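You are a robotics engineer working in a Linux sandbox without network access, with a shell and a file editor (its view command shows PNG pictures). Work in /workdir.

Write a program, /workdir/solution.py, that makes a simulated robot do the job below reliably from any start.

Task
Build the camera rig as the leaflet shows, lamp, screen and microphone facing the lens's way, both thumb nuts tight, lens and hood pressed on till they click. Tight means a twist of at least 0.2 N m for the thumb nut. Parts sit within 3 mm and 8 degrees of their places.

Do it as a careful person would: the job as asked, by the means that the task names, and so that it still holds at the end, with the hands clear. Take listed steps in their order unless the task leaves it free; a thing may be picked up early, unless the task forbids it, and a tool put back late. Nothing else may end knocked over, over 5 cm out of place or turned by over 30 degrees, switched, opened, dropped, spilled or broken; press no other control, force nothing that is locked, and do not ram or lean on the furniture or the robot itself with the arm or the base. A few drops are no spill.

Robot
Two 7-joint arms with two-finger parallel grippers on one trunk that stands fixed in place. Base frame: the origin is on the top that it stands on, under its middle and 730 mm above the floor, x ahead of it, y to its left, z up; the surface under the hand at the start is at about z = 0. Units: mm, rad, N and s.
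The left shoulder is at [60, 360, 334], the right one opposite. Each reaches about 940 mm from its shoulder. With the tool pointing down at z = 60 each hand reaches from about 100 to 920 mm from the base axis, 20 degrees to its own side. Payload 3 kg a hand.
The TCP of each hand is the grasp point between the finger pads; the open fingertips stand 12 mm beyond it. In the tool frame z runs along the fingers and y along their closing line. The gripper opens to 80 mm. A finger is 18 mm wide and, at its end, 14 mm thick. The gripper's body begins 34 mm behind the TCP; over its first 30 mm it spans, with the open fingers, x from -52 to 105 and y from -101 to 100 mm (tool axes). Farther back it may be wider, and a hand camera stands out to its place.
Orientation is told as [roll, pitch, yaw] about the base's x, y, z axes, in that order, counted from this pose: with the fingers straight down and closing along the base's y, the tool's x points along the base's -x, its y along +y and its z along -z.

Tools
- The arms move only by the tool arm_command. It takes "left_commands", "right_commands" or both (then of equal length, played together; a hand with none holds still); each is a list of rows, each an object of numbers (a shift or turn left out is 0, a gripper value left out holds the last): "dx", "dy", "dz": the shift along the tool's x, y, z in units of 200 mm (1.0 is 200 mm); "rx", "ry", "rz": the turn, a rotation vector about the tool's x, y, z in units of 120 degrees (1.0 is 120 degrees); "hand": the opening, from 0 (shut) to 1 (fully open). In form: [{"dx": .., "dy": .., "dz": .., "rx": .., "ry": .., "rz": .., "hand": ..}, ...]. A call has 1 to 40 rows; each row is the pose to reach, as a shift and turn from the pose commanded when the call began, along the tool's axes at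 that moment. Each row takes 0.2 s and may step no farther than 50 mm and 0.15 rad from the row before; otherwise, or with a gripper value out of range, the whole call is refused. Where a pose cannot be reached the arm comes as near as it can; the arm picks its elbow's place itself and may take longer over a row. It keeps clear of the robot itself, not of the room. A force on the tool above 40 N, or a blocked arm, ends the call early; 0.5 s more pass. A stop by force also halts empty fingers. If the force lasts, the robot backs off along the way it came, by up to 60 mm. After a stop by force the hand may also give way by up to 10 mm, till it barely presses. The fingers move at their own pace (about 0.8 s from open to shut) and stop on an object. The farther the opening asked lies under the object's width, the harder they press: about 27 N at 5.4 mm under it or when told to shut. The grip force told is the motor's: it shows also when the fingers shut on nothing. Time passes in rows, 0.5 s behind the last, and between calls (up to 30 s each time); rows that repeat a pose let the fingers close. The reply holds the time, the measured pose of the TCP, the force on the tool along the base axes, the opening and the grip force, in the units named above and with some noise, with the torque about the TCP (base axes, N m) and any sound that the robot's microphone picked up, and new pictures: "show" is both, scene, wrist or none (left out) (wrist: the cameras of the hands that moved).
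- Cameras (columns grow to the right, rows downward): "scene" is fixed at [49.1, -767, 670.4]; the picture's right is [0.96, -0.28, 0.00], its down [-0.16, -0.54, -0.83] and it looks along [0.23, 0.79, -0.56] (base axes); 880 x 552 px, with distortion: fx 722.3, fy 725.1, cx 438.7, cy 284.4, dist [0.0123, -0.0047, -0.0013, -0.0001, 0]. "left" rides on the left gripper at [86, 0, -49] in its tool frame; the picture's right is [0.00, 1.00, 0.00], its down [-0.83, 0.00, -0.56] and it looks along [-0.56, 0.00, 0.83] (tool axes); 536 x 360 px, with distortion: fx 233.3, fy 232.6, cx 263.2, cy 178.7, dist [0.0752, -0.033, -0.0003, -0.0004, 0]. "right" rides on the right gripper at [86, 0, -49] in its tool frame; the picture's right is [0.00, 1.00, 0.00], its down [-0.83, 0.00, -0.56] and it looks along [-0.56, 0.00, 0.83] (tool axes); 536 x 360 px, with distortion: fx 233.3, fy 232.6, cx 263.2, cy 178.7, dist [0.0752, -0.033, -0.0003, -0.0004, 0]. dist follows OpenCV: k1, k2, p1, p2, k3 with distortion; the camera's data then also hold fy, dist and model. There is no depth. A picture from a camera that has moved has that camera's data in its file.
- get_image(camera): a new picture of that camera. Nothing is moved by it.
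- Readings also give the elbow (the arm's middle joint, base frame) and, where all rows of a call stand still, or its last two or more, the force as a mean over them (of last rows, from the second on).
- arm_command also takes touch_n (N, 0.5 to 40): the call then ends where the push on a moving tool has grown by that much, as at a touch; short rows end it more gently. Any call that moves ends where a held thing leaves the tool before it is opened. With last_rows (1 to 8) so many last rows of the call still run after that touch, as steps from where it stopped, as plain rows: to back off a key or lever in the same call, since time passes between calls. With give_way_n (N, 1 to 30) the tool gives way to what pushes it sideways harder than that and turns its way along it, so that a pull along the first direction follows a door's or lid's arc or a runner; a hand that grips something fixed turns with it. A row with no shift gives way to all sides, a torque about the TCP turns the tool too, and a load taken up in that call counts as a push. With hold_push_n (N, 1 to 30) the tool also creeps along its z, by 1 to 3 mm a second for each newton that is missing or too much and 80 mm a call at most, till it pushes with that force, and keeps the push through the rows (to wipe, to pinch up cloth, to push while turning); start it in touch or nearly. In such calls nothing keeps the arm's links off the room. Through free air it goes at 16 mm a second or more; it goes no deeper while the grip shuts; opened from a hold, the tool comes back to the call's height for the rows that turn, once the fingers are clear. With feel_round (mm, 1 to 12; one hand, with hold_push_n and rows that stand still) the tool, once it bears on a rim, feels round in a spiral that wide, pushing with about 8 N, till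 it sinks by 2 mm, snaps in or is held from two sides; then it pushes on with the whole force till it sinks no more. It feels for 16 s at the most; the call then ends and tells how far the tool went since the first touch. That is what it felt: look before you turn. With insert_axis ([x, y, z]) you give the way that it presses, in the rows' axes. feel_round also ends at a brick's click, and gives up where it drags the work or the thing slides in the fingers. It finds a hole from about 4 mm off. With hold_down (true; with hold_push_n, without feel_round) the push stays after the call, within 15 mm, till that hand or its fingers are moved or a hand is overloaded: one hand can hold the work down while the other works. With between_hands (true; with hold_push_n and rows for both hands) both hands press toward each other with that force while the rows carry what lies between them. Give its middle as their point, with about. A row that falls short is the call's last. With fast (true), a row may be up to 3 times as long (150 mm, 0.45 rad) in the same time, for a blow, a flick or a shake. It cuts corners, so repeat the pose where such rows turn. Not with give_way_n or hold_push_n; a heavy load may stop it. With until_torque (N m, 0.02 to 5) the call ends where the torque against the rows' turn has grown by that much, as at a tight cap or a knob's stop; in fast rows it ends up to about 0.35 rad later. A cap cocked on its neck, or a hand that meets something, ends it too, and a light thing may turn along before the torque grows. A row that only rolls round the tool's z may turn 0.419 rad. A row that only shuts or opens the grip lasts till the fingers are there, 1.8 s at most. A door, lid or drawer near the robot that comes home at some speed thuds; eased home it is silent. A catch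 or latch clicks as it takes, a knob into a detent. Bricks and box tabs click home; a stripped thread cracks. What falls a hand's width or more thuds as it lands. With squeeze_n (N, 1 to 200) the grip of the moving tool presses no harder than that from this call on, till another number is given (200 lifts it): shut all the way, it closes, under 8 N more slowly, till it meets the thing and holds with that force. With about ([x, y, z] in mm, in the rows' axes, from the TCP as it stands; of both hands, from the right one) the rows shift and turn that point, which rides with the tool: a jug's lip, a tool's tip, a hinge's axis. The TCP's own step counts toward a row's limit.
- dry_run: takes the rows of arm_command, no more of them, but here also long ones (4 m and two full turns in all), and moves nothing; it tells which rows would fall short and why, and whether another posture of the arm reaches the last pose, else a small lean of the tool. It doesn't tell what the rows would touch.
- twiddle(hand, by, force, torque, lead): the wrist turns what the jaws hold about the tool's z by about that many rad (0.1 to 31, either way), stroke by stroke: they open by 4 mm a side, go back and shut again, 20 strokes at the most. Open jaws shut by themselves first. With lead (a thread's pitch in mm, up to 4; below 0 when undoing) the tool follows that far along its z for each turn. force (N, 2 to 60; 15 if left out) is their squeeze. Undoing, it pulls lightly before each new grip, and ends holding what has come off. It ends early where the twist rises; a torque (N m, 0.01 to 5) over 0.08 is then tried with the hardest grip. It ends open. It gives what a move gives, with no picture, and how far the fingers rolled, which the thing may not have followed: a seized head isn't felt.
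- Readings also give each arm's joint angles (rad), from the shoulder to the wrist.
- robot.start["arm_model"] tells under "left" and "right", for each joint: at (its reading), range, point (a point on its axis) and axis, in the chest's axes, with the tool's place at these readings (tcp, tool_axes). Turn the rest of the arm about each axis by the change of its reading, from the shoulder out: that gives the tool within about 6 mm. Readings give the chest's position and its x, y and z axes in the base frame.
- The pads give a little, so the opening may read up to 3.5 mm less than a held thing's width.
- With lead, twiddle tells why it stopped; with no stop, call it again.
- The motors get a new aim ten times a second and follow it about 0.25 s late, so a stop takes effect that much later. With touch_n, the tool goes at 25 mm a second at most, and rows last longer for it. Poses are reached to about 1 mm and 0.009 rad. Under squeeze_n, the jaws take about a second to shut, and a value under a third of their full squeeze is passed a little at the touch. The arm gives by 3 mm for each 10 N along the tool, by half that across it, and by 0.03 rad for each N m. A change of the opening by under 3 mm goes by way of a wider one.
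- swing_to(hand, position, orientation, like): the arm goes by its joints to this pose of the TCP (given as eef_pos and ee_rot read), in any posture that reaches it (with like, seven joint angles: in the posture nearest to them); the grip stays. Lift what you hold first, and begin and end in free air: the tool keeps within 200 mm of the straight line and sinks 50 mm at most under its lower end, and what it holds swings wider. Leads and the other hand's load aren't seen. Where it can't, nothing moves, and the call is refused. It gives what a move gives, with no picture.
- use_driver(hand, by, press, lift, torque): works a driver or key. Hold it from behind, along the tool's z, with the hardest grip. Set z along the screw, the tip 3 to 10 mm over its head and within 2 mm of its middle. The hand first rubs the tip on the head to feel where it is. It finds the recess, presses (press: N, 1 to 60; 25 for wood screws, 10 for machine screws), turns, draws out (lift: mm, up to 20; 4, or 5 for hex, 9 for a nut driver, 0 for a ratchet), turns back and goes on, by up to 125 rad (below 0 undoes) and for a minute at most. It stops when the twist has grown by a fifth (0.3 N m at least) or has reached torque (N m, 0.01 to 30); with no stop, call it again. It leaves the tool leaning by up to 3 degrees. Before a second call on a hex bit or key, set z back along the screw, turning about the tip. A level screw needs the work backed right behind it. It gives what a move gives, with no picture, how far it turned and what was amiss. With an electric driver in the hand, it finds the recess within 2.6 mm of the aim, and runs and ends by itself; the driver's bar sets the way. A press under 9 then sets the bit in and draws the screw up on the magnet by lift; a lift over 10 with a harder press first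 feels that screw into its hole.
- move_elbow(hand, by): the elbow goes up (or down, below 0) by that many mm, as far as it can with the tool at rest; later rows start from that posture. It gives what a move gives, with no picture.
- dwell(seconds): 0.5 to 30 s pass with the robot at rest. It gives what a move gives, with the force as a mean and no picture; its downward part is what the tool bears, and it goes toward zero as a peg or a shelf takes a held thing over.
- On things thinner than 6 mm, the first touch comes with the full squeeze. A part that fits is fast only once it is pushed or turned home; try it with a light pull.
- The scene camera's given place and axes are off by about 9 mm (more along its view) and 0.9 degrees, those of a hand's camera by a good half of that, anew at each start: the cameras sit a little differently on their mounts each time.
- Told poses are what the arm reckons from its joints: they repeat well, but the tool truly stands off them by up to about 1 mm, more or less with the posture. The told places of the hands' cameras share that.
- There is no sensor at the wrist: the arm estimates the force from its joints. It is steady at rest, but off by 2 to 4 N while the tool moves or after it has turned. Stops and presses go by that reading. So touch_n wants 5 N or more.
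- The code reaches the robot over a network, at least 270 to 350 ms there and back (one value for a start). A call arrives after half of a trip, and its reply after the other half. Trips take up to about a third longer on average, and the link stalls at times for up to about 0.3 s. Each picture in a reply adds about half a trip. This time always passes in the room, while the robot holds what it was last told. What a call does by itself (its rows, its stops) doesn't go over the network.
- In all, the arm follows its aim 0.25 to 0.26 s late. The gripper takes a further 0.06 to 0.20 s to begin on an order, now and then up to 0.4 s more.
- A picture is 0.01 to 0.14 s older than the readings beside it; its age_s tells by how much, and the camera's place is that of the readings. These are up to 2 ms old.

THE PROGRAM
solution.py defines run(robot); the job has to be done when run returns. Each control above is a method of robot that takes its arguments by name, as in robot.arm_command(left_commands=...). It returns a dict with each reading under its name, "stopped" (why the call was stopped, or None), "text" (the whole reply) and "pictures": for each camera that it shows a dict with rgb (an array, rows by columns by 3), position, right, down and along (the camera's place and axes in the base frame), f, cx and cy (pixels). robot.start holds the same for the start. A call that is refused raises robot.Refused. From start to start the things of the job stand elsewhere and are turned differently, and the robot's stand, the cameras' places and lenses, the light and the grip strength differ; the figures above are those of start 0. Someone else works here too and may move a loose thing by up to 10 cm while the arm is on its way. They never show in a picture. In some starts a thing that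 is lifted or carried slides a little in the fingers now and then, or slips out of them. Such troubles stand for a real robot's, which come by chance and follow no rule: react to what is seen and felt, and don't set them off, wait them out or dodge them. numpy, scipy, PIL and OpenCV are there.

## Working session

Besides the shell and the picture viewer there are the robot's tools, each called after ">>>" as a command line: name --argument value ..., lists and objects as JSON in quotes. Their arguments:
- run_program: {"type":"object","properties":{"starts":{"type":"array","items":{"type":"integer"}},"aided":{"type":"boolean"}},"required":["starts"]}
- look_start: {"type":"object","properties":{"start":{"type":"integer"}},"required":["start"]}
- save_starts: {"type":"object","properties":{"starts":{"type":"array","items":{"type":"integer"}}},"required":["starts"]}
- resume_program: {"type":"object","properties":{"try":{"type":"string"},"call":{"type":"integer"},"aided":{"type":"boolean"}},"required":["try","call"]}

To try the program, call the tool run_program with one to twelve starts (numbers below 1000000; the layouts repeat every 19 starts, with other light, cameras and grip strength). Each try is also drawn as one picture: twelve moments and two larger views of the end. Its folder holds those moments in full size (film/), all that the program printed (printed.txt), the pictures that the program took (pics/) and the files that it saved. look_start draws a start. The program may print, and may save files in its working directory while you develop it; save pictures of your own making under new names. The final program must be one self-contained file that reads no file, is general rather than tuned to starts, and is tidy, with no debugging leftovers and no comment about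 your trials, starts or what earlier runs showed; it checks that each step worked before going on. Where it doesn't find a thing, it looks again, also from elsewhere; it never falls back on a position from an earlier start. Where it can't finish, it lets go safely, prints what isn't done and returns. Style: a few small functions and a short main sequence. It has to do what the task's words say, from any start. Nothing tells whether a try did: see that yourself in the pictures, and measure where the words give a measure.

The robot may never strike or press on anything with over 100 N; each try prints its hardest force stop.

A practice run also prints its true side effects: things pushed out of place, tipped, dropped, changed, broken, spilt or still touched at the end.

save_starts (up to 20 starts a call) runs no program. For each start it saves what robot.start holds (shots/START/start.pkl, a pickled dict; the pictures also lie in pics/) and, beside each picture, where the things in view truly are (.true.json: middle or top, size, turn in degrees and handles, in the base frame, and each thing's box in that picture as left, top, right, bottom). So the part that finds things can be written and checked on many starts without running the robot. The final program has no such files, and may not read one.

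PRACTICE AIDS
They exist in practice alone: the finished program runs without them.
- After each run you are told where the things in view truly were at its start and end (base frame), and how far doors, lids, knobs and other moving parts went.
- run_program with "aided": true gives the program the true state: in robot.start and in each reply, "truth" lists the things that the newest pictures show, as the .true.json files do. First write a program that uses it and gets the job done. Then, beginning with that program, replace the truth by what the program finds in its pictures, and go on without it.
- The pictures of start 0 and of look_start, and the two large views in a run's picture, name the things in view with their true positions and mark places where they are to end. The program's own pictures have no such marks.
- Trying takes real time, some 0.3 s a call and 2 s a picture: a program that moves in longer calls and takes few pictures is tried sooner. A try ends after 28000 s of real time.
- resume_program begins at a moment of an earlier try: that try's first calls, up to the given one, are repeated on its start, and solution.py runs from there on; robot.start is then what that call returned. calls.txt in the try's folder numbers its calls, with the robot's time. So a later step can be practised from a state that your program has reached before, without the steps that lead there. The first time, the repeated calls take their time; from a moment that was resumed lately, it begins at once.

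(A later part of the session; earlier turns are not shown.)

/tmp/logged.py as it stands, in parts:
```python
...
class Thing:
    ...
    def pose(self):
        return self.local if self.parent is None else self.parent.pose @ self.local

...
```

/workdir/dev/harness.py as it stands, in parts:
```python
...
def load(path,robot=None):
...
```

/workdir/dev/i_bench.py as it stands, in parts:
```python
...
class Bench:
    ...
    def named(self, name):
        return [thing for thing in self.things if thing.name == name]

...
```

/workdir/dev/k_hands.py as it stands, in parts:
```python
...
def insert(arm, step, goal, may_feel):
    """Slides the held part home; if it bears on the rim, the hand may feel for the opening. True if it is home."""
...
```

>>> run_program --starts '[53,66,39,41,45,50,57,42]'

```text
start 53: the program ran to its end; ended at 708 s after 293 calls; force stops 0; side effects: none; picture: runs/029_start53/film.png
truly, at the start (base frame, mm): rig baseplate middle [308.0, 253.0, 69.0], turned 97.0 degrees; release plate middle [433.0, 309.0, 11.0], turned -102.0 degrees; video camera middle [410.0, 448.0, 39.0], turned -114.0 degrees; camera battery middle [242.0, 539.0, 21.0], turned 63.0 degrees; memory card middle [513.0, 549.0, 21.0], turned -71.0 degrees; side grip middle [434.0, -10.0, 45.0], turned -139.0 degrees; side grip middle [184.0, 37.0, 45.0], turned -98.0 degrees; bridge bar middle [211.0, 408.0, 10.0], turned 0.0 degrees; video lamp middle [274.0, 89.0, 26.0], turned -49.0 degrees; amber filter middle [540.0, -38.0, 34.0], turned -78.0 degrees; shock mount middle [100.0, 193.0, 17.0], turned 128.0 degrees; microphone middle [620.0, -28.0, 18.0], turned 33.0 degrees; windscreen middle [462.0, -187.0, 20.0], turned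 0.0 degrees; monitor middle [169.0, 498.0, 31.0], turned 144.0 degrees; power bank middle [298.0, 4.0, 20.0], turned -38.0 degrees; thumb nut middle [189.0, 329.0, 7.0], turned 37.0 degrees
truly, at the end (base frame, mm): rig baseplate middle [308.0, 253.0, 69.0], turned 97.0 degrees; release plate middle [433.0, 309.0, 11.0], turned -102.0 degrees; video camera middle [410.0, 448.0, 39.0], turned -114.0 degrees; camera battery middle [242.0, 539.0, 21.0], turned 63.0 degrees; memory card middle [513.0, 549.0, 21.0], turned -71.0 degrees; side grip middle [434.0, -10.0, 45.0], turned -139.0 degrees; side grip middle [184.0, 37.0, 45.0], turned -98.0 degrees; bridge bar middle [211.0, 408.0, 10.0], turned 0.0 degrees; video lamp middle [274.0, 89.0, 26.0], turned -49.0 degrees; amber filter middle [540.0, -38.0, 34.0], turned -78.0 degrees; shock mount middle [100.0, 193.0, 17.0], turned 128.0 degrees; microphone middle [620.0, -28.0, 18.0], turned 33.0 degrees; windscreen middle [462.0, -187.0, 20.0], turned 0.0 degrees; monitor middle [169.0, 498.0, 31.0], turned 144.0 degrees; power bank middle [298.0, 4.0, 20.0], turned -38.0 degrees; thumb nut middle [189.0, 329.0, 7.0], turned 37.0 degrees
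Stopped, because these are nowhere to be seen: baseplate, camera, release plate, memory card, bridge bar, battery, lens, monitor, thumb nut. Not fitted: release plate, power bank, camera, memory card, battery, side grip, side grip, bridge bar, thumb nut, thumb nut, lens, hood, shock mount, lamp, microphone, filter, windscreen, monitor.

start 66: the program ran to its end; ended at 470 s after 215 calls; force stops 0; side effects: none; picture: runs/029_start66/film.png
truly, at the start (base frame, mm): rig baseplate middle [399.0, -77.0, 69.0], turned -180.0 degrees; release plate middle [340.0, 294.0, 11.0], turned 120.0 degrees; video camera middle [461.0, 130.0, 39.0], turned -98.0 degrees; camera battery middle [673.0, 190.0, 21.0], turned -89.0 degrees; memory card middle [465.0, 252.0, 21.0], turned -62.0 degrees; side grip middle [387.0, -370.0, 45.0], turned -106.0 degrees; side grip middle [381.0, -279.0, 45.0], turned 115.0 degrees; bridge bar middle [259.0, -60.0, 10.0], turned 89.0 degrees; amber filter middle [579.0, -329.0, 34.0], turned -116.0 degrees; shock mount middle [364.0, 151.0, 17.0], turned -105.0 degrees; microphone middle [201.0, -232.0, 18.0], turned 130.0 degrees; windscreen middle [334.0, -212.0, 20.0], turned 77.0 degrees; monitor middle [154.0, 22.0, 31.0], turned -13.0 degrees; power bank middle [251.0, -395.0, 20.0], turned 12.0 degrees; thumb nut middle [398.0, -203.0, 7.0], turned 36.0 degrees; thumb nut middle [475.0, -194.0, 7.0], turned 108.0 degrees
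truly, at the end (base frame, mm): rig baseplate middle [399.0, -77.0, 69.0], turned -180.0 degrees; release plate middle [399.0, -52.0, 25.0], turned -1.0 degrees; video camera middle [399.0, -48.0, 65.0], turned 179.0 degrees; camera battery middle [673.0, 190.0, 21.0], turned -89.0 degrees; memory card middle [358.0, -51.0, 87.0], turned 180.0 degrees; side grip middle [387.0, -370.0, 45.0], turned -106.0 degrees; side grip middle [381.0, -279.0, 45.0], turned 115.0 degrees; bridge bar middle [259.0, -60.0, 10.0], turned 89.0 degrees; amber filter middle [579.0, -329.0, 34.0], turned -116.0 degrees; shock mount middle [364.0, 151.0, 17.0], turned -105.0 degrees; microphone middle [201.0, -232.0, 18.0], turned 130.0 degrees; windscreen middle [334.0, -212.0, 20.0], turned 77.0 degrees; monitor middle [154.0, 22.0, 31.0], turned -13.0 degrees; power bank middle [444.0, -113.0, 34.0], turned 0.0 degrees; thumb nut middle [398.0, -203.0, 7.0], turned 36.0 degrees; thumb nut middle [475.0, -194.0, 7.0], turned 108.0 degrees
the release plate is not where it was; trying again
the release plate is not where it was; trying again
the right arm does not get through; trying again
the battery has moved; trying again
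Stopped, because no hand gets at the battery. Not fitted: battery, side grip, side grip, bridge bar, thumb nut, thumb nut, lens, hood, shock mount, lamp, microphone, filter, windscreen, monitor.

start 39: the program ran to its end; ended at 1483 s after 623 calls; force stops 0; side effects: none; picture: runs/029_start39/film.png
truly, at the start (base frame, mm): rig baseplate middle [419.0, -71.0, 69.0], turned -88.0 degrees; release plate middle [268.0, 63.0, 11.0], turned -150.0 degrees; video camera middle [462.0, 154.0, 39.0], turned -101.0 degrees; camera battery middle [187.0, 176.0, 21.0], turned 26.0 degrees; memory card middle [395.0, 271.0, 21.0], turned -85.0 degrees; side grip middle [485.0, -217.0, 45.0], turned -58.0 degrees; side grip middle [546.0, -443.0, 45.0], turned 84.0 degrees; bridge bar middle [180.0, -91.0, 10.0], turned 75.0 degrees; video lamp middle [369.0, -266.0, 26.0], turned 4.0 degrees; amber filter middle [542.0, -349.0, 34.0], turned -102.0 degrees; shock mount middle [420.0, -206.0, 17.0], turned 23.0 degrees; microphone middle [293.0, -105.0, 18.0], turned 106.0 degrees; windscreen middle [178.0, -258.0, 20.0], turned -176.0 degrees; monitor middle [530.0, 229.0, 31.0], turned -89.0 degrees; power bank middle [367.0, -357.0, 20.0], turned -31.0 degrees; thumb nut middle [295.0, -233.0, 7.0], turned -78.0 degrees
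truly, at the end (base frame, mm): rig baseplate middle [418.0, -71.0, 69.0], turned -88.0 degrees; video camera middle [390.0, -71.0, 65.0], turned -88.0 degrees; camera battery middle [393.0, -31.0, 81.0], turned -88.0 degrees; side grip middle [396.0, -148.0, 59.0], turned -149.0 degrees; side grip middle [391.0, 5.0, 59.0], turned 85.0 degrees; bridge bar middle [394.0, -72.0, 115.0], turned -88.0 degrees; video lamp middle [389.0, -48.0, 139.0], turned -90.0 degrees; amber filter middle [380.0, -48.0, 150.0], turned 89.0 degrees; shock mount middle [395.0, -106.0, 130.0], turned 92.0 degrees; microphone middle [392.0, -106.0, 152.0], turned -88.0 degrees; windscreen middle [364.0, -108.0, 160.0], turned 92.0 degrees; monitor middle [458.0, -125.0, 156.0], turned 92.0 degrees; power bank middle [453.0, -25.0, 34.0], turned 92.0 degrees; thumb nut middle [391.0, 4.0, 120.0], turned -119.0 degrees; thumb nut middle [396.0, -148.0, 120.0], turned -102.0 degrees; camera lens middle [344.0, -73.0, 59.0], turned 92.0 degrees
the left hand cannot get to its place; trying again
the lamp is not where it was; trying again

start 41: the program ran to its end; ended at 1500 s after 642 calls; force stops 0; side effects: none; picture: runs/029_start41/film.png
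truly, at the start (base frame, mm): rig baseplate middle [430.0, 13.0, 69.0], turned -86.0 degrees; release plate middle [181.0, 208.0, 11.0], turned 55.0 degrees; video camera middle [483.0, 264.0, 39.0], turned -83.0 degrees; camera battery middle [363.0, 185.0, 21.0], turned -117.0 degrees; memory card middle [384.0, 288.0, 21.0], turned -85.0 degrees; side grip middle [368.0, -151.0, 45.0], turned 164.0 degrees; side grip middle [301.0, -251.0, 45.0], turned -118.0 degrees; bridge bar middle [268.0, 51.0, 10.0], turned -89.0 degrees; video lamp middle [168.0, 107.0, 26.0], turned -112.0 degrees; amber filter middle [444.0, -148.0, 34.0], turned -78.0 degrees; shock mount middle [327.0, 55.0, 17.0], turned 120.0 degrees; microphone middle [372.0, -233.0, 18.0], turned 42.0 degrees; windscreen middle [530.0, -248.0, 20.0], turned -19.0 degrees; monitor middle [517.0, 441.0, 31.0], turned -177.0 degrees; power bank middle [208.0, -213.0, 20.0], turned -155.0 degrees; thumb nut middle [239.0, -121.0, 7.0], turned -96.0 degrees
truly, at the end (base frame, mm): rig baseplate middle [430.0, 13.0, 69.0], turned -86.0 degrees; release plate middle [405.0, 11.0, 25.0], turned -86.0 degrees; video camera middle [402.0, 11.0, 65.0], turned -86.0 degrees; camera battery middle [403.0, 51.0, 81.0], turned -86.0 degrees; side grip middle [400.0, 87.0, 59.0], turned 48.0 degrees; side grip middle [410.0, -65.0, 59.0], turned -176.0 degrees; bridge bar middle [405.0, 11.0, 115.0], turned -86.0 degrees; video lamp middle [401.0, 35.0, 139.0], turned -88.0 degrees; amber filter middle [391.0, 34.0, 150.0], turned -88.0 degrees; shock mount middle [407.0, -23.0, 130.0], turned 94.0 degrees; microphone middle [405.0, -23.0, 152.0], turned -86.0 degrees; windscreen middle [376.0, -25.0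, 160.0], turned 94.0 degrees; monitor middle [472.0, -39.0, 156.0], turned 93.0 degrees; power bank middle [463.0, 60.0, 34.0], turned -86.0 degrees; thumb nut middle [410.0, -64.0, 120.0], turned -93.0 degrees; thumb nut middle [400.0, 87.0, 120.0], turned -136.0 degrees
the side grip does not go on; trying again
the lamp has slid in the fingers; trying again

start 45: the program ran to its end; ended at 2643 s after 1141 calls; force stops 0; side effects: none; picture: runs/029_start45/film.png
truly, at the start (base frame, mm): rig baseplate middle [409.0, -62.0, 69.0], turned -18.0 degrees; video camera middle [476.0, 151.0, 39.0], turned -106.0 degrees; camera battery middle [573.0, 305.0, 21.0], turned -70.0 degrees; memory card middle [358.0, 310.0, 21.0], turned -116.0 degrees; side grip middle [473.0, -190.0, 45.0], turned -75.0 degrees; side grip middle [325.0, -339.0, 45.0], turned 86.0 degrees; bridge bar middle [260.0, -50.0, 10.0], turned -90.0 degrees; video lamp middle [416.0, -222.0, 26.0], turned 106.0 degrees; amber filter middle [477.0, -373.0, 34.0], turned -101.0 degrees; shock mount middle [488.0, -306.0, 17.0], turned 144.0 degrees; microphone middle [329.0, -226.0, 18.0], turned 139.0 degrees; windscreen middle [257.0, -245.0, 20.0], turned 171.0 degrees; power bank middle [404.0, -363.0, 20.0], turned -63.0 degrees; thumb nut middle [209.0, -343.0, 7.0], turned -57.0 degrees; lens hood middle [307.0, 112.0, 11.0], turned -160.0 degrees; filter holder middle [476.0, -373.0, 9.0], turned -101.0 degrees
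truly, at the end (base frame, mm): rig baseplate middle [409.0, -62.0, 69.0], turned -19.0 degrees; release plate middle [400.0, -85.0, 25.0], turned 161.0 degrees; video camera middle [399.0, -88.0, 65.0], turned -19.0 degrees; camera battery middle [363.0, -72.0, 81.0], turned 161.0 degrees; side grip middle [329.0, -61.0, 59.0], turned -49.0 degrees; side grip middle [473.0, -110.0, 59.0], turned 82.0 degrees; bridge bar middle [400.0, -85.0, 115.0], turned -18.0 degrees; video lamp middle [376.0, -81.0, 139.0], turned -16.0 degrees; amber filter middle [374.0, -91.0, 150.0], turned 164.0 degrees; shock mount middle [454.0, -58.0, 24.0], turned 89.0 degrees; microphone middle [433.0, -14.0, 23.0], turned 161.0 degrees; windscreen middle [180.0, -79.0, 20.0], turned -36.0 degrees; monitor middle [188.0, 240.0, 31.0], turned -143.0 degrees; power bank middle [378.0, -14.0, 34.0], turned -19.0 degrees; thumb nut middle [473.0, -110.0, 120.0], turned -158.0 degrees; thumb nut middle [329.0, -61.0, 120.0], turned -163.0 degrees
the power bank has slid in the fingers; trying again
the windscreen does not go on; trying again
the windscreen does not go on; trying again
the windscreen does not go on; trying again
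the windscreen does not go on; trying again
the windscreen does not go on; trying again
the windscreen does not go on; trying again
the windscreen does not go on; trying again
the windscreen does not go on; trying again
the windscreen does not go on; trying again
the windscreen does not go on; trying again
Stopped, because the windscreen does not go on. Not fitted: windscreen, monitor.

start 50: the program ran to its end; ended at 1470 s after 596 calls; force stops 0; side effects: none; picture: runs/029_start50/film.png
truly, at the start (base frame, mm): rig baseplate middle [416.0, 59.0, 69.0], turned -103.0 degrees; release plate middle [272.0, -4.0, 11.0], turned 48.0 degrees; video camera middle [431.0, 256.0, 39.0], turned -62.0 degrees; camera battery middle [194.0, 21.0, 21.0], turned -100.0 degrees; memory card middle [452.0, 367.0, 21.0], turned -84.0 degrees; side grip middle [190.0, -239.0, 45.0], turned 176.0 degrees; side grip middle [257.0, 118.0, 45.0], turned -158.0 degrees; bridge bar middle [182.0, 169.0, 10.0], turned -95.0 degrees; video lamp middle [235.0, -132.0, 26.0], turned 71.0 degrees; amber filter middle [432.0, -265.0, 34.0], turned -92.0 degrees; shock mount middle [494.0, -273.0, 17.0], turned -154.0 degrees; microphone middle [436.0, -122.0, 18.0], turned 92.0 degrees; windscreen middle [693.0, -256.0, 20.0], turned 6.0 degrees; monitor middle [235.0, 321.0, 31.0], turned -112.0 degrees; power bank middle [139.0, -88.0, 20.0], turned 179.0 degrees; thumb nut middle [310.0, -85.0, 7.0], turned -165.0 degrees
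truly, at the end (base frame, mm): rig baseplate middle [415.0, 58.0, 69.0], turned -103.0 degrees; video camera middle [388.0, 64.0, 65.0], turned -102.0 degrees; side grip middle [375.0, -10.0, 59.0], turned 59.0 degrees; side grip middle [408.0, 138.0, 59.0], turned -124.0 degrees; bridge bar middle [392.0, 64.0, 115.0], turned -103.0 degrees; video lamp middle [394.0, 89.0, 139.0], turned -103.0 degrees; amber filter middle [384.0, 91.0, 150.0], turned 77.0 degrees; shock mount middle [384.0, 31.0, 130.0], turned -103.0 degrees; microphone middle [382.0, 32.0, 152.0], turned -103.0 degrees; windscreen middle [354.0, 38.0, 160.0], turned 77.0 degrees; monitor middle [441.0, -4.0, 156.0], turned 78.0 degrees; power bank middle [460.0, 94.0, 34.0], turned -103.0 degrees; thumb nut middle [408.0, 138.0, 120.0], turned -113.0 degrees; thumb nut middle [374.0, -10.0, 120.0], turned 19.0 degrees; camera lens middle [343.0, 74.0, 59.0], turned 76.0 degrees; lens hood middle [314.0, 80.0, 59.0], turned 78.0 degrees
the bridge bar has slid in the fingers; trying again
the right arm finds no clear way; trying again

start 57: the program ran to its end; ended at 1567 s after 663 calls; force stops 0; side effects: none; picture: runs/029_start57/film.png
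truly, at the start (base frame, mm): rig baseplate middle [448.0, 56.0, 69.0], turned 86.0 degrees; release plate middle [157.0, 181.0, 11.0], turned 171.0 degrees; video camera middle [472.0, 238.0, 39.0], turned -103.0 degrees; camera battery middle [527.0, 439.0, 21.0], turned -23.0 degrees; memory card middle [523.0, 380.0, 21.0], turned -58.0 degrees; side grip middle [311.0, -106.0, 45.0], turned -49.0 degrees; side grip middle [402.0, -82.0, 45.0], turned 153.0 degrees; bridge bar middle [193.0, 39.0, 10.0], turned 59.0 degrees; video lamp middle [334.0, 52.0, 26.0], turned 96.0 degrees; amber filter middle [535.0, -247.0, 34.0], turned -119.0 degrees; shock mount middle [287.0, 26.0, 17.0], turned -148.0 degrees; microphone middle [334.0, -289.0, 18.0], turned 35.0 degrees; windscreen middle [168.0, -227.0, 20.0], turned -26.0 degrees; monitor middle [333.0, 233.0, 31.0], turned -75.0 degrees; power bank middle [144.0, -99.0, 20.0], turned 162.0 degrees; thumb nut middle [532.0, -321.0, 7.0], turned -154.0 degrees
truly, at the end (base frame, mm): rig baseplate middle [329.0, 53.0, 69.0], turned 130.0 degrees; release plate middle [348.0, 69.0, 25.0], turned -50.0 degrees; video camera middle [351.0, 71.0, 65.0], turned 130.0 degrees; camera battery middle [374.0, 38.0, 81.0], turned -50.0 degrees; memory card middle [322.0, 99.0, 87.0], turned -50.0 degrees; side grip middle [299.0, 127.0, 59.0], turned -9.0 degrees; side grip middle [397.0, 11.0, 59.0], turned -155.0 degrees; bridge bar middle [348.0, 69.0, 115.0], turned 130.0 degrees; video lamp middle [366.0, 53.0, 139.0], turned 130.0 degrees; amber filter middle [373.0, 60.0, 150.0], turned -50.0 degrees; shock mount middle [326.0, 95.0, 130.0], turned -49.0 degrees; microphone middle [328.0, 97.0, 152.0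], turned 131.0 degrees; windscreen middle [350.0, 116.0, 160.0], turned 131.0 degrees; monitor middle [265.0, 71.0, 156.0], turned -50.0 degrees; power bank middle [331.0, -4.0, 34.0], turned -50.0 degrees; thumb nut middle [299.0, 127.0, 120.0], turned -113.0 degrees
the release plate has slid in the fingers; trying again

start 42: the program ran to its end; ended at 1446 s after 592 calls; force stops 0; side effects: none; picture: runs/029_start42/film.png
truly, at the start (base frame, mm): rig baseplate middle [393.0, -33.0, 69.0], turned -92.0 degrees; release plate middle [576.0, 401.0, 11.0], turned -53.0 degrees; video camera middle [436.0, 251.0, 39.0], turned -110.0 degrees; camera battery middle [335.0, 337.0, 21.0], turned 125.0 degrees; memory card middle [551.0, 300.0, 21.0], turned -87.0 degrees; side grip middle [589.0, -259.0, 45.0], turned 47.0 degrees; side grip middle [281.0, -176.0, 45.0], turned -139.0 degrees; bridge bar middle [277.0, 264.0, 10.0], turned -170.0 degrees; video lamp middle [374.0, -252.0, 26.0], turned -150.0 degrees; amber filter middle [464.0, -279.0, 34.0], turned -100.0 degrees; shock mount middle [502.0, -98.0, 17.0], turned 175.0 degrees; microphone middle [194.0, -167.0, 18.0], turned 148.0 degrees; windscreen middle [368.0, -184.0, 20.0], turned -10.0 degrees; monitor middle [256.0, 38.0, 31.0], turned 179.0 degrees; power bank middle [120.0, -194.0, 20.0], turned -80.0 degrees; thumb nut middle [139.0, 22.0, 7.0], turned -91.0 degrees
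truly, at the end (base frame, mm): rig baseplate middle [392.0, -33.0, 69.0], turned -92.0 degrees; release plate middle [367.0, -32.0, 25.0], turned -92.0 degrees; video camera middle [364.0, -32.0, 65.0], turned -92.0 degrees; camera battery middle [369.0, 7.0, 81.0], turned 89.0 degrees; memory card middle [367.0, -72.0, 87.0], turned -92.0 degrees; side grip middle [365.0, -108.0, 59.0], turned -154.0 degrees; bridge bar middle [368.0, -32.0, 115.0], turned -92.0 degrees; video lamp middle [365.0, -8.0, 139.0], turned -91.0 degrees; amber filter middle [355.0, -8.0, 150.0], turned 88.0 degrees; shock mount middle [367.0, -66.0, 130.0], turned 88.0 degrees; microphone middle [364.0, -66.0, 152.0], turned -92.0 degrees; windscreen middle [335.0, -65.0, 160.0], turned 88.0 degrees; monitor middle [428.0, -89.0, 156.0], turned 88.0 degrees; power bank middle [430.0, 11.0, 34.0], turned -92.0 degrees; thumb nut middle [370.0, 44.0, 120.0], turned 179.0 degrees; thumb nut middle [365.0, -108.0, 120.0], turned -7.0 degrees
the shock mount is not where it was; trying again
the left arm does not get through; trying again
```

```bash
cd /workdir; grep "#" runs/029_start53/calls.log | head -40 | cut -c1-200; cat dev/g_survey.py; ls runs/029_start53 runs/029_start53/views | head -60
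```

```text
      # found baseplate 0.54
      # found camera 0.38
      # found release plate 0.46
      # found memory card 0.40
      # found bridge bar 0.41
      # found battery 0.56
      # found shock mount 0.44
      # found thumb nut 0.40
      # found lens 0.37
      # found monitor 0.53
      # found hood 0.66
      # found lamp 0.56
      # found baseplate 0.54
      # found camera 0.40
      # found release plate 0.44
      # found memory card 0.47
      # found bridge bar 0.47
      # found battery 0.44
      # found shock mount 0.47
      # found thumb nut 0.38
      # found lens 0.35
      # found monitor 0.49
      # found hood 0.59
      # found lamp 0.76
      # found baseplate 0.56
      # found camera 0.34
      # found release plate 0.30
      # found memory card 0.34
      # found bridge bar 0.29
      # found battery 0.30
      # found shock mount 0.46
      # found thumb nut 0.49
      # found lens 0.24
      # found monitor 0.49
      # found hood 0.69
      # found lamp 0.49
      # found baseplate 0.57
      # found camera 0.33
      # found release plate 0.29
      # found memory card 0.36
from e_vision import *
# ---------------------------------------------------------------- calibrating the hand cameras


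def match_features(views):
    """Pairs of rays to the same spot: the two views' numbers and the two rays (cameras' frames)."""
    sift = cv2.SIFT_create(900, contrastThreshold=0.02, enable_precise_upscale=True)
    found = []
    for view in views:
        grey = np.clip(150 * view.image.mean(2), 0, 255).astype(np.uint8)
        spots, marks = sift.detectAndCompute(grey, cv2.erode(view.mask.astype(np.uint8), np.ones((11, 11))))
        found.append((view.rays(np.array([s.pt for s in spots]).reshape(-1, 2)), marks))
    rows = [np.r_[i, j, found[i][0][a.queryIdx], found[j][0][a.trainIdx]]
            for i, j in itertools.combinations(range(len(views)), 2)
            if np.linalg.norm(views[i].camera[:3, 3] - views[j].camera[:3, 3]) > 60 and min(len(found[i][0]), len(found[j][0])) > 2
            for a, b in cv2.BFMatcher().knnMatch(found[i][1], found[j][1], k=2) if a.distance < 0.72 * b.distance]
    rows = np.array(rows)
    return rows[:, 0].astype(int), rows[:, 1].astype(int), rows[:, 2:5], rows[:, 5:]


def calibrate(arms, views):
    """Sets the camera mounts so that rays to the same spots meet. Returns those spots."""
    i, j, first, second = match_features(views)

    def rays(x):
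        for arm, v in zip(arms, x.reshape(-1, 6)):
            arm.mount.local = CAMERA_MOUNT @ nudge(v)
        T = np.array([view.camera for view in views])
        return T[i, :3, 3], T[j, :3, 3], unit((T[i, :3, :3] @ first[..., None])[..., 0]), unit((T[j, :3, :3] @ second[..., None])[..., 0])

    def misses(x):
        p, q, a, b = rays(x)
        apart = (np.cross(a, b) * (p - q)).sum(1) / np.hypot(*np.linalg.norm(np.cross([a, b], p - q), axis=2))
        return np.r_[apart * views[0].focal[0], 0.2 * x / np.tile([5, 5, 5, 0.5, 0.5, 0.5], len(arms))]

    x = np.zeros(6 * len(arms))
    for scale in (3, 1, 0.4):
        x = least_squares(misses, x, loss='cauchy', f_scale=scale, x_scale=np.tile([5, 5, 5, 0.5, 0.5, 0.5], len(arms))).x
    good = np.abs(misses(x)[:len(i)]) < 0.7
    p, q, a, b = rays(x)
    normal = np.cross(a, b)
    depth = (np.cross(q - p, b) * normal).sum(1) / (normal ** 2).sum(1)
    return (p + depth[:, None] * a)[good & (depth > 50) & (np.linalg.norm(normal, axis=1) > 0.14)]


LEAFLET = Shape(block((0, 1), 210, (0, 297), 'white', 0), step=6)
# Its stand: two fins on a flat sheet.
STAND = np.vstack([[(148 * up + (1 - up) * back, side, 257 * up) for back, side, up in grid(span(0, 195, 6), (-130, 130), span(0, 1, 0.025))],
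                   grid(span(0, 195, 6), span(-210, 210, 6), (3,))])


def find_leaflets(spots, views):
    """The leaflets, largest patch of print first: sheets that lean back by 30 degrees."""
    spots, found = spots[(spots[:, 2] > 20) & (spots[:, 2] < 260) & (spots[:, 0] > 300)], []
    while len(spots) > 25 and len(found) < 2:
        best = np.zeros(len(spots), bool)
        for yaw in span(-25, 25, 0.5):
            lean = turn(Z, yaw) @ turn(Y, 30)
            local = spots @ lean[:3, :3]
            depth = np.argmax(np.convolve(np.bincount(np.clip(local[:, 0], 0, 900).astype(int)), np.ones(5), 'same')) + 0.5
            flat = np.abs(local[:, 0] - depth) < 3
            side = np.sort(local[flat, 1])
            runs = np.split(side, np.flatnonzero(np.diff(side) > 70) + 1)
            run = max(runs, key=len)
            if len(run) > best.sum():
                left, right = run[-1] + 14, run[0] - 14
                middle = (left + right) / 2 if left - right > 380 else left - 210 if abs(left) < abs(right) else right + 210
                best, pose = flat & np.isin(local[:, 1], run), turn(Z, yaw) @ shift(depth / np.cos(np.radians(30)), middle) @ turn(Y, 30)
        if best.sum() < 25:
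            break
        found.append(Thing('leaflet', LEAFLET, pose))
        hunt(on_table(found[-1]), found[-1:], views, found, (0, 30, 0, 0, 0, 0), 50)
        fit([on_table(found[-1], (1, 20, 0, 0, 0, 1))], views, found, (4, 2))
        spots = spots[np.abs(apply(inv(pose), spots)[:, 1]) > 240]
    return found
runs/029_start53:
calls.log
calls.txt
ck_0293_end.pkl
film
film.png
pics
printed.txt
solution.py
texts.log
views

runs/029_start53/views:
0005.pkl
0007.pkl
0009.pkl
0011.pkl
0013.pkl
0015.pkl
0017.pkl
0019.pkl
0021.pkl
0023.pkl
0026.pkl
0028.pkl
0030.pkl
0032.pkl
0034.pkl
0036.pkl
0038.pkl
0040.pkl
0042.pkl
0044.pkl
0046.pkl
0048.pkl
0051.pkl
0053.pkl
0055.pkl
0057.pkl
0059.pkl
0061.pkl
0063.pkl
0065.pkl
0067.pkl
0069.pkl
0071.pkl
0073.pkl
0075.pkl
0080.pkl
0083.pkl
0085.pkl
0088.pkl
0090.pkl
0092.pkl
0097.pkl
0100.pkl
0102.pkl
0104.pkl
0106.pkl
0108.pkl
```

View /workdir/runs/029_start53/film.png

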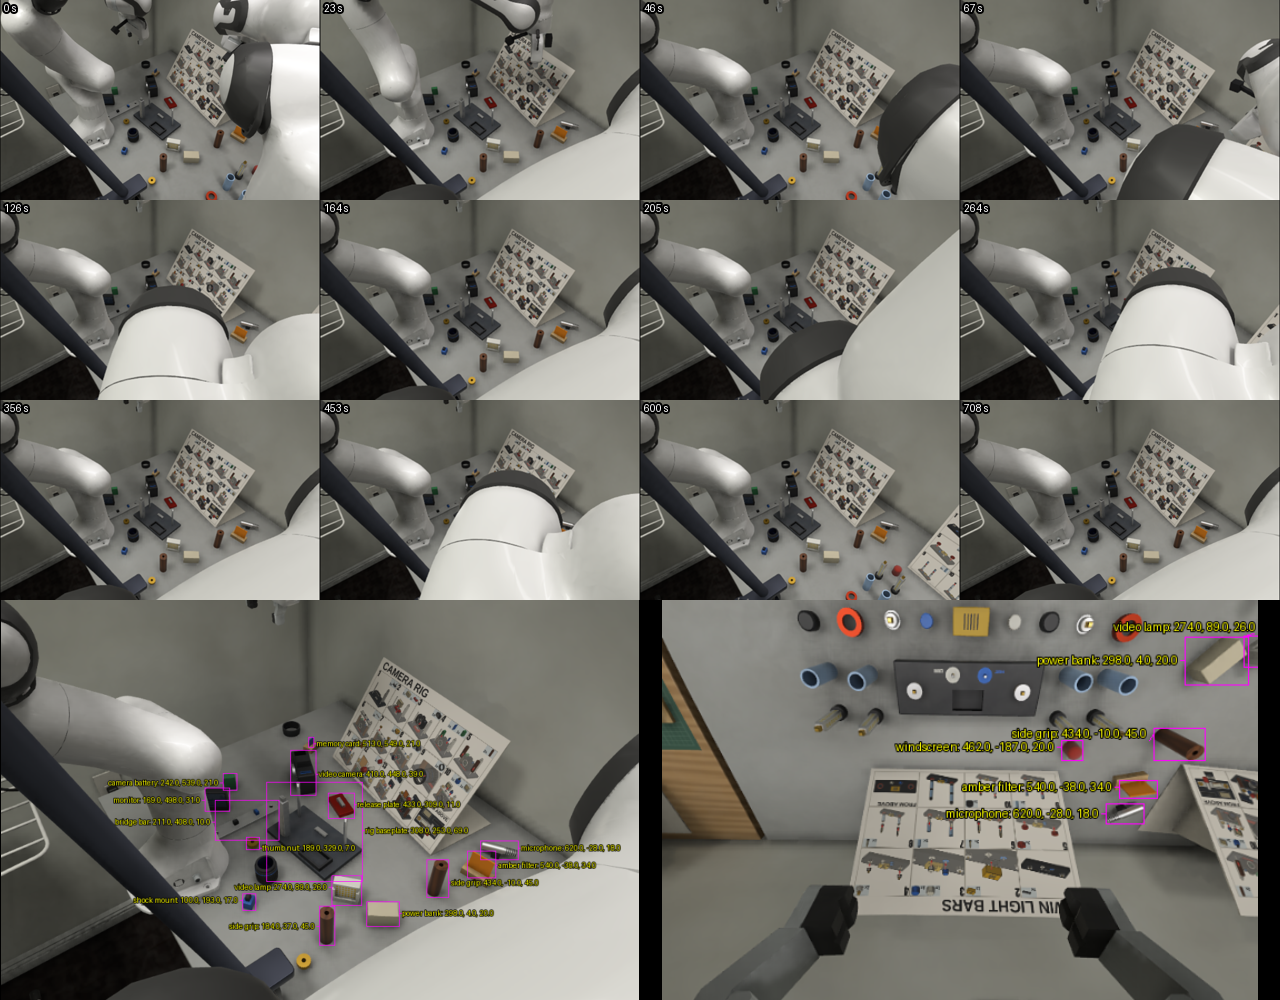

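```bash
cd /workdir; cat > /tmp/lf.py <<'E'
import sys; sys.path.insert(0,'/workdir/dev')
from harness import *
import glob
from m_main import *
for f in sorted(glob.glob('runs/02[5-9]_start*/ck_*_end.pkl')):
    try: b=load(f)
    except Exception as e: print(f,e); continue
    s=int(f.split('start')[1].split('/')[0])
    print(s%19,s,[tuple(t.pose[:2,3].round().astype(int).tolist()) for t in b.named('leaflet')], b.bounds[1:,3].round())
E
python3 /tmp/lf.py | sort -n
```

```text
0 38 [(536, 50), (518, -611)] [-738. -685.]
0 57 [(536, 50), (518, -612)] [-739. -685.]
1 39 [(534, -50), (519, -712)] [-740. -585.]
2 40 [(534, -50), (518, -712)] [-740. -585.]
3 41 [(530, 60), (518, -611)] [-739. -695.]
4 23 [(534, 50), (517, -611)] [-738. -684.]
4 42 [(535, 50), (518, -611)] [-741. -685.]
5 43 [(537, 0), (519, -662)] [-741. -635.]
6 25 [(534, 51), (519, -611)] [-743. -686.]
7 26 [(535, -50), (518, -712)] [-738. -585.]
7 45 [(537, -49), (518, -712)] [-741. -586.]
8 27 [(484, 1), (467, -661)] [-690. -635.]
8 27 [(484, 1), (468, -660)] [-689. -635.]
9 47 [(534, -50), (518, -712)] [-737. -585.]
9 66 [(534, -50), (518, -711)] [-738. -585.]
10 48 [(528, -66), (518, -712)] [-736. -569.]
10 48 [(528, -66), (519, -712)] [-739. -569.]
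11 49 [(470, -57), (468, -711)] [-689. -579.]
12 31 [(517, 18), (518, -611)] [-739. -653.]
12 31 [(517, 18), (519, -611)] [-740. -653.]
12 50 [(516, 19), (517, -610)] [-738. -654.]
13 51 [(534, -50), (517, -712)] [-736. -585.]
13 51 [(539, -49), (517, -712)] [-737. -585.]
14 52 [(538, -51), (517, -713)] [-738. -584.]
15 34 [(519, 271), (517, -411)] [-738. -906.]
15 53 [(514, -410), (518, 271)] [-738. -225.]
16 54 [(511, 38), (518, -611)] [-735. -672.]
16 54 [(513, 38), (518, -611)] [-736. -672.]
17 55 [(516, 55), (519, -612)] [-740. -689.]
18 56 [(534, 50), (518, -611)] [-739. -685.]
18 56 [(534, 50), (518, -611)] [-741. -685.]
```

```bash
cd /workdir; grep -n "=====\|#####\|!!!!!" runs/029_start66/calls.log | cut -c1-150; tail -42 runs/029_start66/calls.log | cut -c1-220
```

```text
50:      # ##### shut in []
51:      # ===== pick release plate right w32 tilt 36 cost 0.9
58:      # !!!!! the release plate is not where it was
74:      # ===== pick release plate right w32 tilt 36 cost 0.9
84:      # !!!!! the release plate is not where it was
86:      # !!!!! the right arm does not get through
101:      # ===== pick release plate right w32 tilt 36 cost 0.9
135:      # ##### askew power bank
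136:      # ===== pick power bank left w32 tilt 12 cost 1.4
163:      # ===== pick power bank right w32 tilt 12 cost 0.6
205:      # ===== pick camera right w53 tilt 12 cost 0.7
238:      # ===== pick memory card right w2.2 tilt 12 cost 0.4
281:      # ##### askew battery
282:      # ===== pick battery left w18 tilt -0 cost 1.3
289:      # !!!!! the battery has moved
189 t396 swing_to {'hand': 'right', 'position': [358.9, -51.67, 145.41]} -> [359.  -52.  144.9] F[0.3 0.  0.7] M[0.09 0.01 0.25] o1.6 g25.1  
190 get_image {'camera': 'right'}
      # grip 1 [0.51, 0.45, 0.42, 0.42] [-0.08 -0.01 -0.03]
191 t402 swing_to {'hand': 'left', 'position': [473.23, 445.88, 410.26]} -> [473.4 445.1 410.4] F[-0.9  1.6  1.7] M[ 0.21  0.43 -0.18] o46.8 g0.1  
192 t405 swing_to {'hand': 'left', 'position': [375.98, 235.52, 193.32]} -> [376.1 234.9 193.3] F[0.3 0.2 1.4] M[0.23 0.39 0.01] o46.8 g0.1  
193 t407 swing_to {'hand': 'left', 'position': [183.17, 95.45, 160.17]} -> [183.1  95.  160.2] F[0.4 0.8 1.5] M[-0.11  0.08 -0.35] o46.8 g0.1  
194 get_image {'camera': 'left'}
195 t426 swing_to {'hand': 'left', 'position': [219.76, 142.59, 268.79]} -> [219.4 142.3 268.7] F[-0.2  0.9 -1.4] M[-0.52 -0.35 -0.2 ] o46.8 g0.1  
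196 t428 swing_to {'hand': 'left', 'position': [400.66, 302.39, 568.95]} -> [400.3 302.  569.3] F[1.2 0.2 4.2] M[ 0.03  0.52 -0.25] o46.8 g0.0  
197 t431 swing_to {'hand': 'left', 'position': [424.13, 492.44, 627.55]} -> [424.  492.2 627.8] F[ 0.9 -0.3  1.6] M[ 0.24  0.37 -0.1 ] o46.8 g0.0  
198 t434 swing_to {'hand': 'left', 'position': [330.0, 430.0, 480.0]} -> [329.7 429.1 480.6] F[ 0.1  1.5 -2.3] M[-0.11  0.03 -0.13] o46.8 g0.1  
      # grip 2 [1.09, 1.03] [0.16 0.35 0.27]
      # rig [0.72 0.59 0.88 0.7  0.75] base [ 0.2 -0.1 -0.3  0.  -0.  -0.1] mount [-0.2 -0.1 -0.1  0.  -0.  -0. ] [-0.4 -0.  -0.7  0.1 -0.4 -0. ] [-0.4 -0.2 -0.2  0.  -0.  -0. ]
199 t436 arm_command {'right_commands': 1} -> [359.  -51.9 139.5] F[ 0.3 -1.8  0.7] M[0.33 0.06 0.17] o1.6 g24.5  
200 t437 arm_command {'right_commands': 3, 'touch_n': 9} -> [358.9 -52.1 127.9] F[-2.3  2.  -0.5] M[-0.25 -0.13  0.02] o1.6 g25.1  
201 get_image {'camera': 'right'}
      # rig [0.77 0.   0.87 0.67 0.52] base [ 0.2 -0.8 -0.1 -0.  -0.   0.2] mount [ 0.7  0.  -0.1  0.  -0.  -0. ] [ 0. -0. -0.  0.  0. -0.]
      # off [ 0.4 -0.  -0.5 -0.  -0.1 -0.1]
202 t439 arm_command {'right_commands': 1, 'touch_n': 9} -> [358.9 -52.1 127.9] F[0.3 0.2 0. ] M[-0.06  0.01 -0.04] o1.6 g24.5  
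203 t442 arm_command {'right_commands': 9, 'touch_n': 6} -> [358.7 -52.4 119.8] F[ 0.5 -2.1  1.2] M[0.3  0.06 0.07] o1.6 g25.4  
      # push 15 [ 0.2 -0.3 15.4 -0.  -0.1 -0.1]  
204 t444 arm_command {'right_commands': 5, 'touch_n': 8} -> [358.5 -52.3 107.3] F[-1.2  0.6 -0.1] M[ 0.06 -0.14  0.02] o1.6 g25.3  
      # push 3 [ 0.1 -0.2  2.9 -0.  -0.1 -0.2]  
205 t446 arm_command {'right_commands': 12, 'touch_n': 12} -> [358.8 -52.3 106. ] F[ 0.2 -2.1  3.1] M[-0.02  0.07 -0.12] o1.6 g24.7 stopped in row 7 (right hand): the force on the tool changed by as much as was asked; th
      # push -9 [ 0.4 -0.2  1.6 -0.  -0.1 -0.2] TOUCH 
206 t447 arm_command {'right_commands': 1} -> [358.8 -52.2 105.9] F[ 1.1 -0.2  1. ] M[-0.14  0.3  -0.1 ] o8.7 g0.2  
207 t449 arm_command {'right_commands': 4} -> [358.8 -40.4 160.5] F[ 1.2 -1.3 -0.1] M[ 0.08 -0.02 -0.11] o8.7 g0.0  
208 get_image {'camera': 'right'}
      # rig [0.72 0.   0.85 0.72 0.64] base [-0.5  0.2 -0.  -0.  -0.  -0.1] mount [ 0.   0.  -0.1  0.  -0.  -0. ]
      # seated memory card 0.78 0.67 0.53 [ 0.4  0.2 -0.  -0.  -0.  -0.8]
      # rig [0.72 0.   0.85 0.69 0.64] base [-0.  0. -0. -0. -0. -0.] mount [ 0.   0.  -0.1  0.  -0.  -0. ]
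      # ##### askew battery
      # ===== pick battery left w18 tilt -0 cost 1.3
209 t453 arm_command {'left_commands': 1} -> [329.7 429.3 480.6] F[-0.7  0.8 -2.2] M[-0.21 -0.11 -0.12] o33.8 g0.0  
210 t456 swing_to {'hand': 'right', 'position': [330.0, -430.0, 480.0]} -> [ 329.5 -430.5  479.9] F[ 0.  -1.8 -0.6] M[0.12 0.22 0.03] o8.7 g0.0  
211 t460 swing_to {'hand': 'left', 'position': [662.06, 298.1, 76.72]} -> [662.2 297.3  76.9] F[ 0.3  2.2 -1.4] M[-0.32  0.01 -0.04] o33.8 g0.1  
212 t462 arm_command {'left_commands': 4} -> [673.5 195.6  67. ] F[-0.4  1.9 -1.8] M[-0.46  0.   -0.18] o33.8 g0.0  
213 get_image {'camera': 'left'}
      # close-up battery [0.68, 0.54, 0.53] [-1.19 -0.11 -8.36]
      # !!!!! the battery has moved
214 t465 arm_command {'left_commands': 7} -> [662.2 298.5  76.7] F[-0.3  0.5 -2.9] M[-0.16 -0.08 -0.14] o33.8 g0.1  
215 t470 swing_to {'hand': 'left', 'position': [330.0, 430.0, 480.0]} -> [330.2 430.4 480.2] F[ 0.6  0.7 -2.6] M[-0.08  0.01 -0.19] o33.8 g0.0  
```

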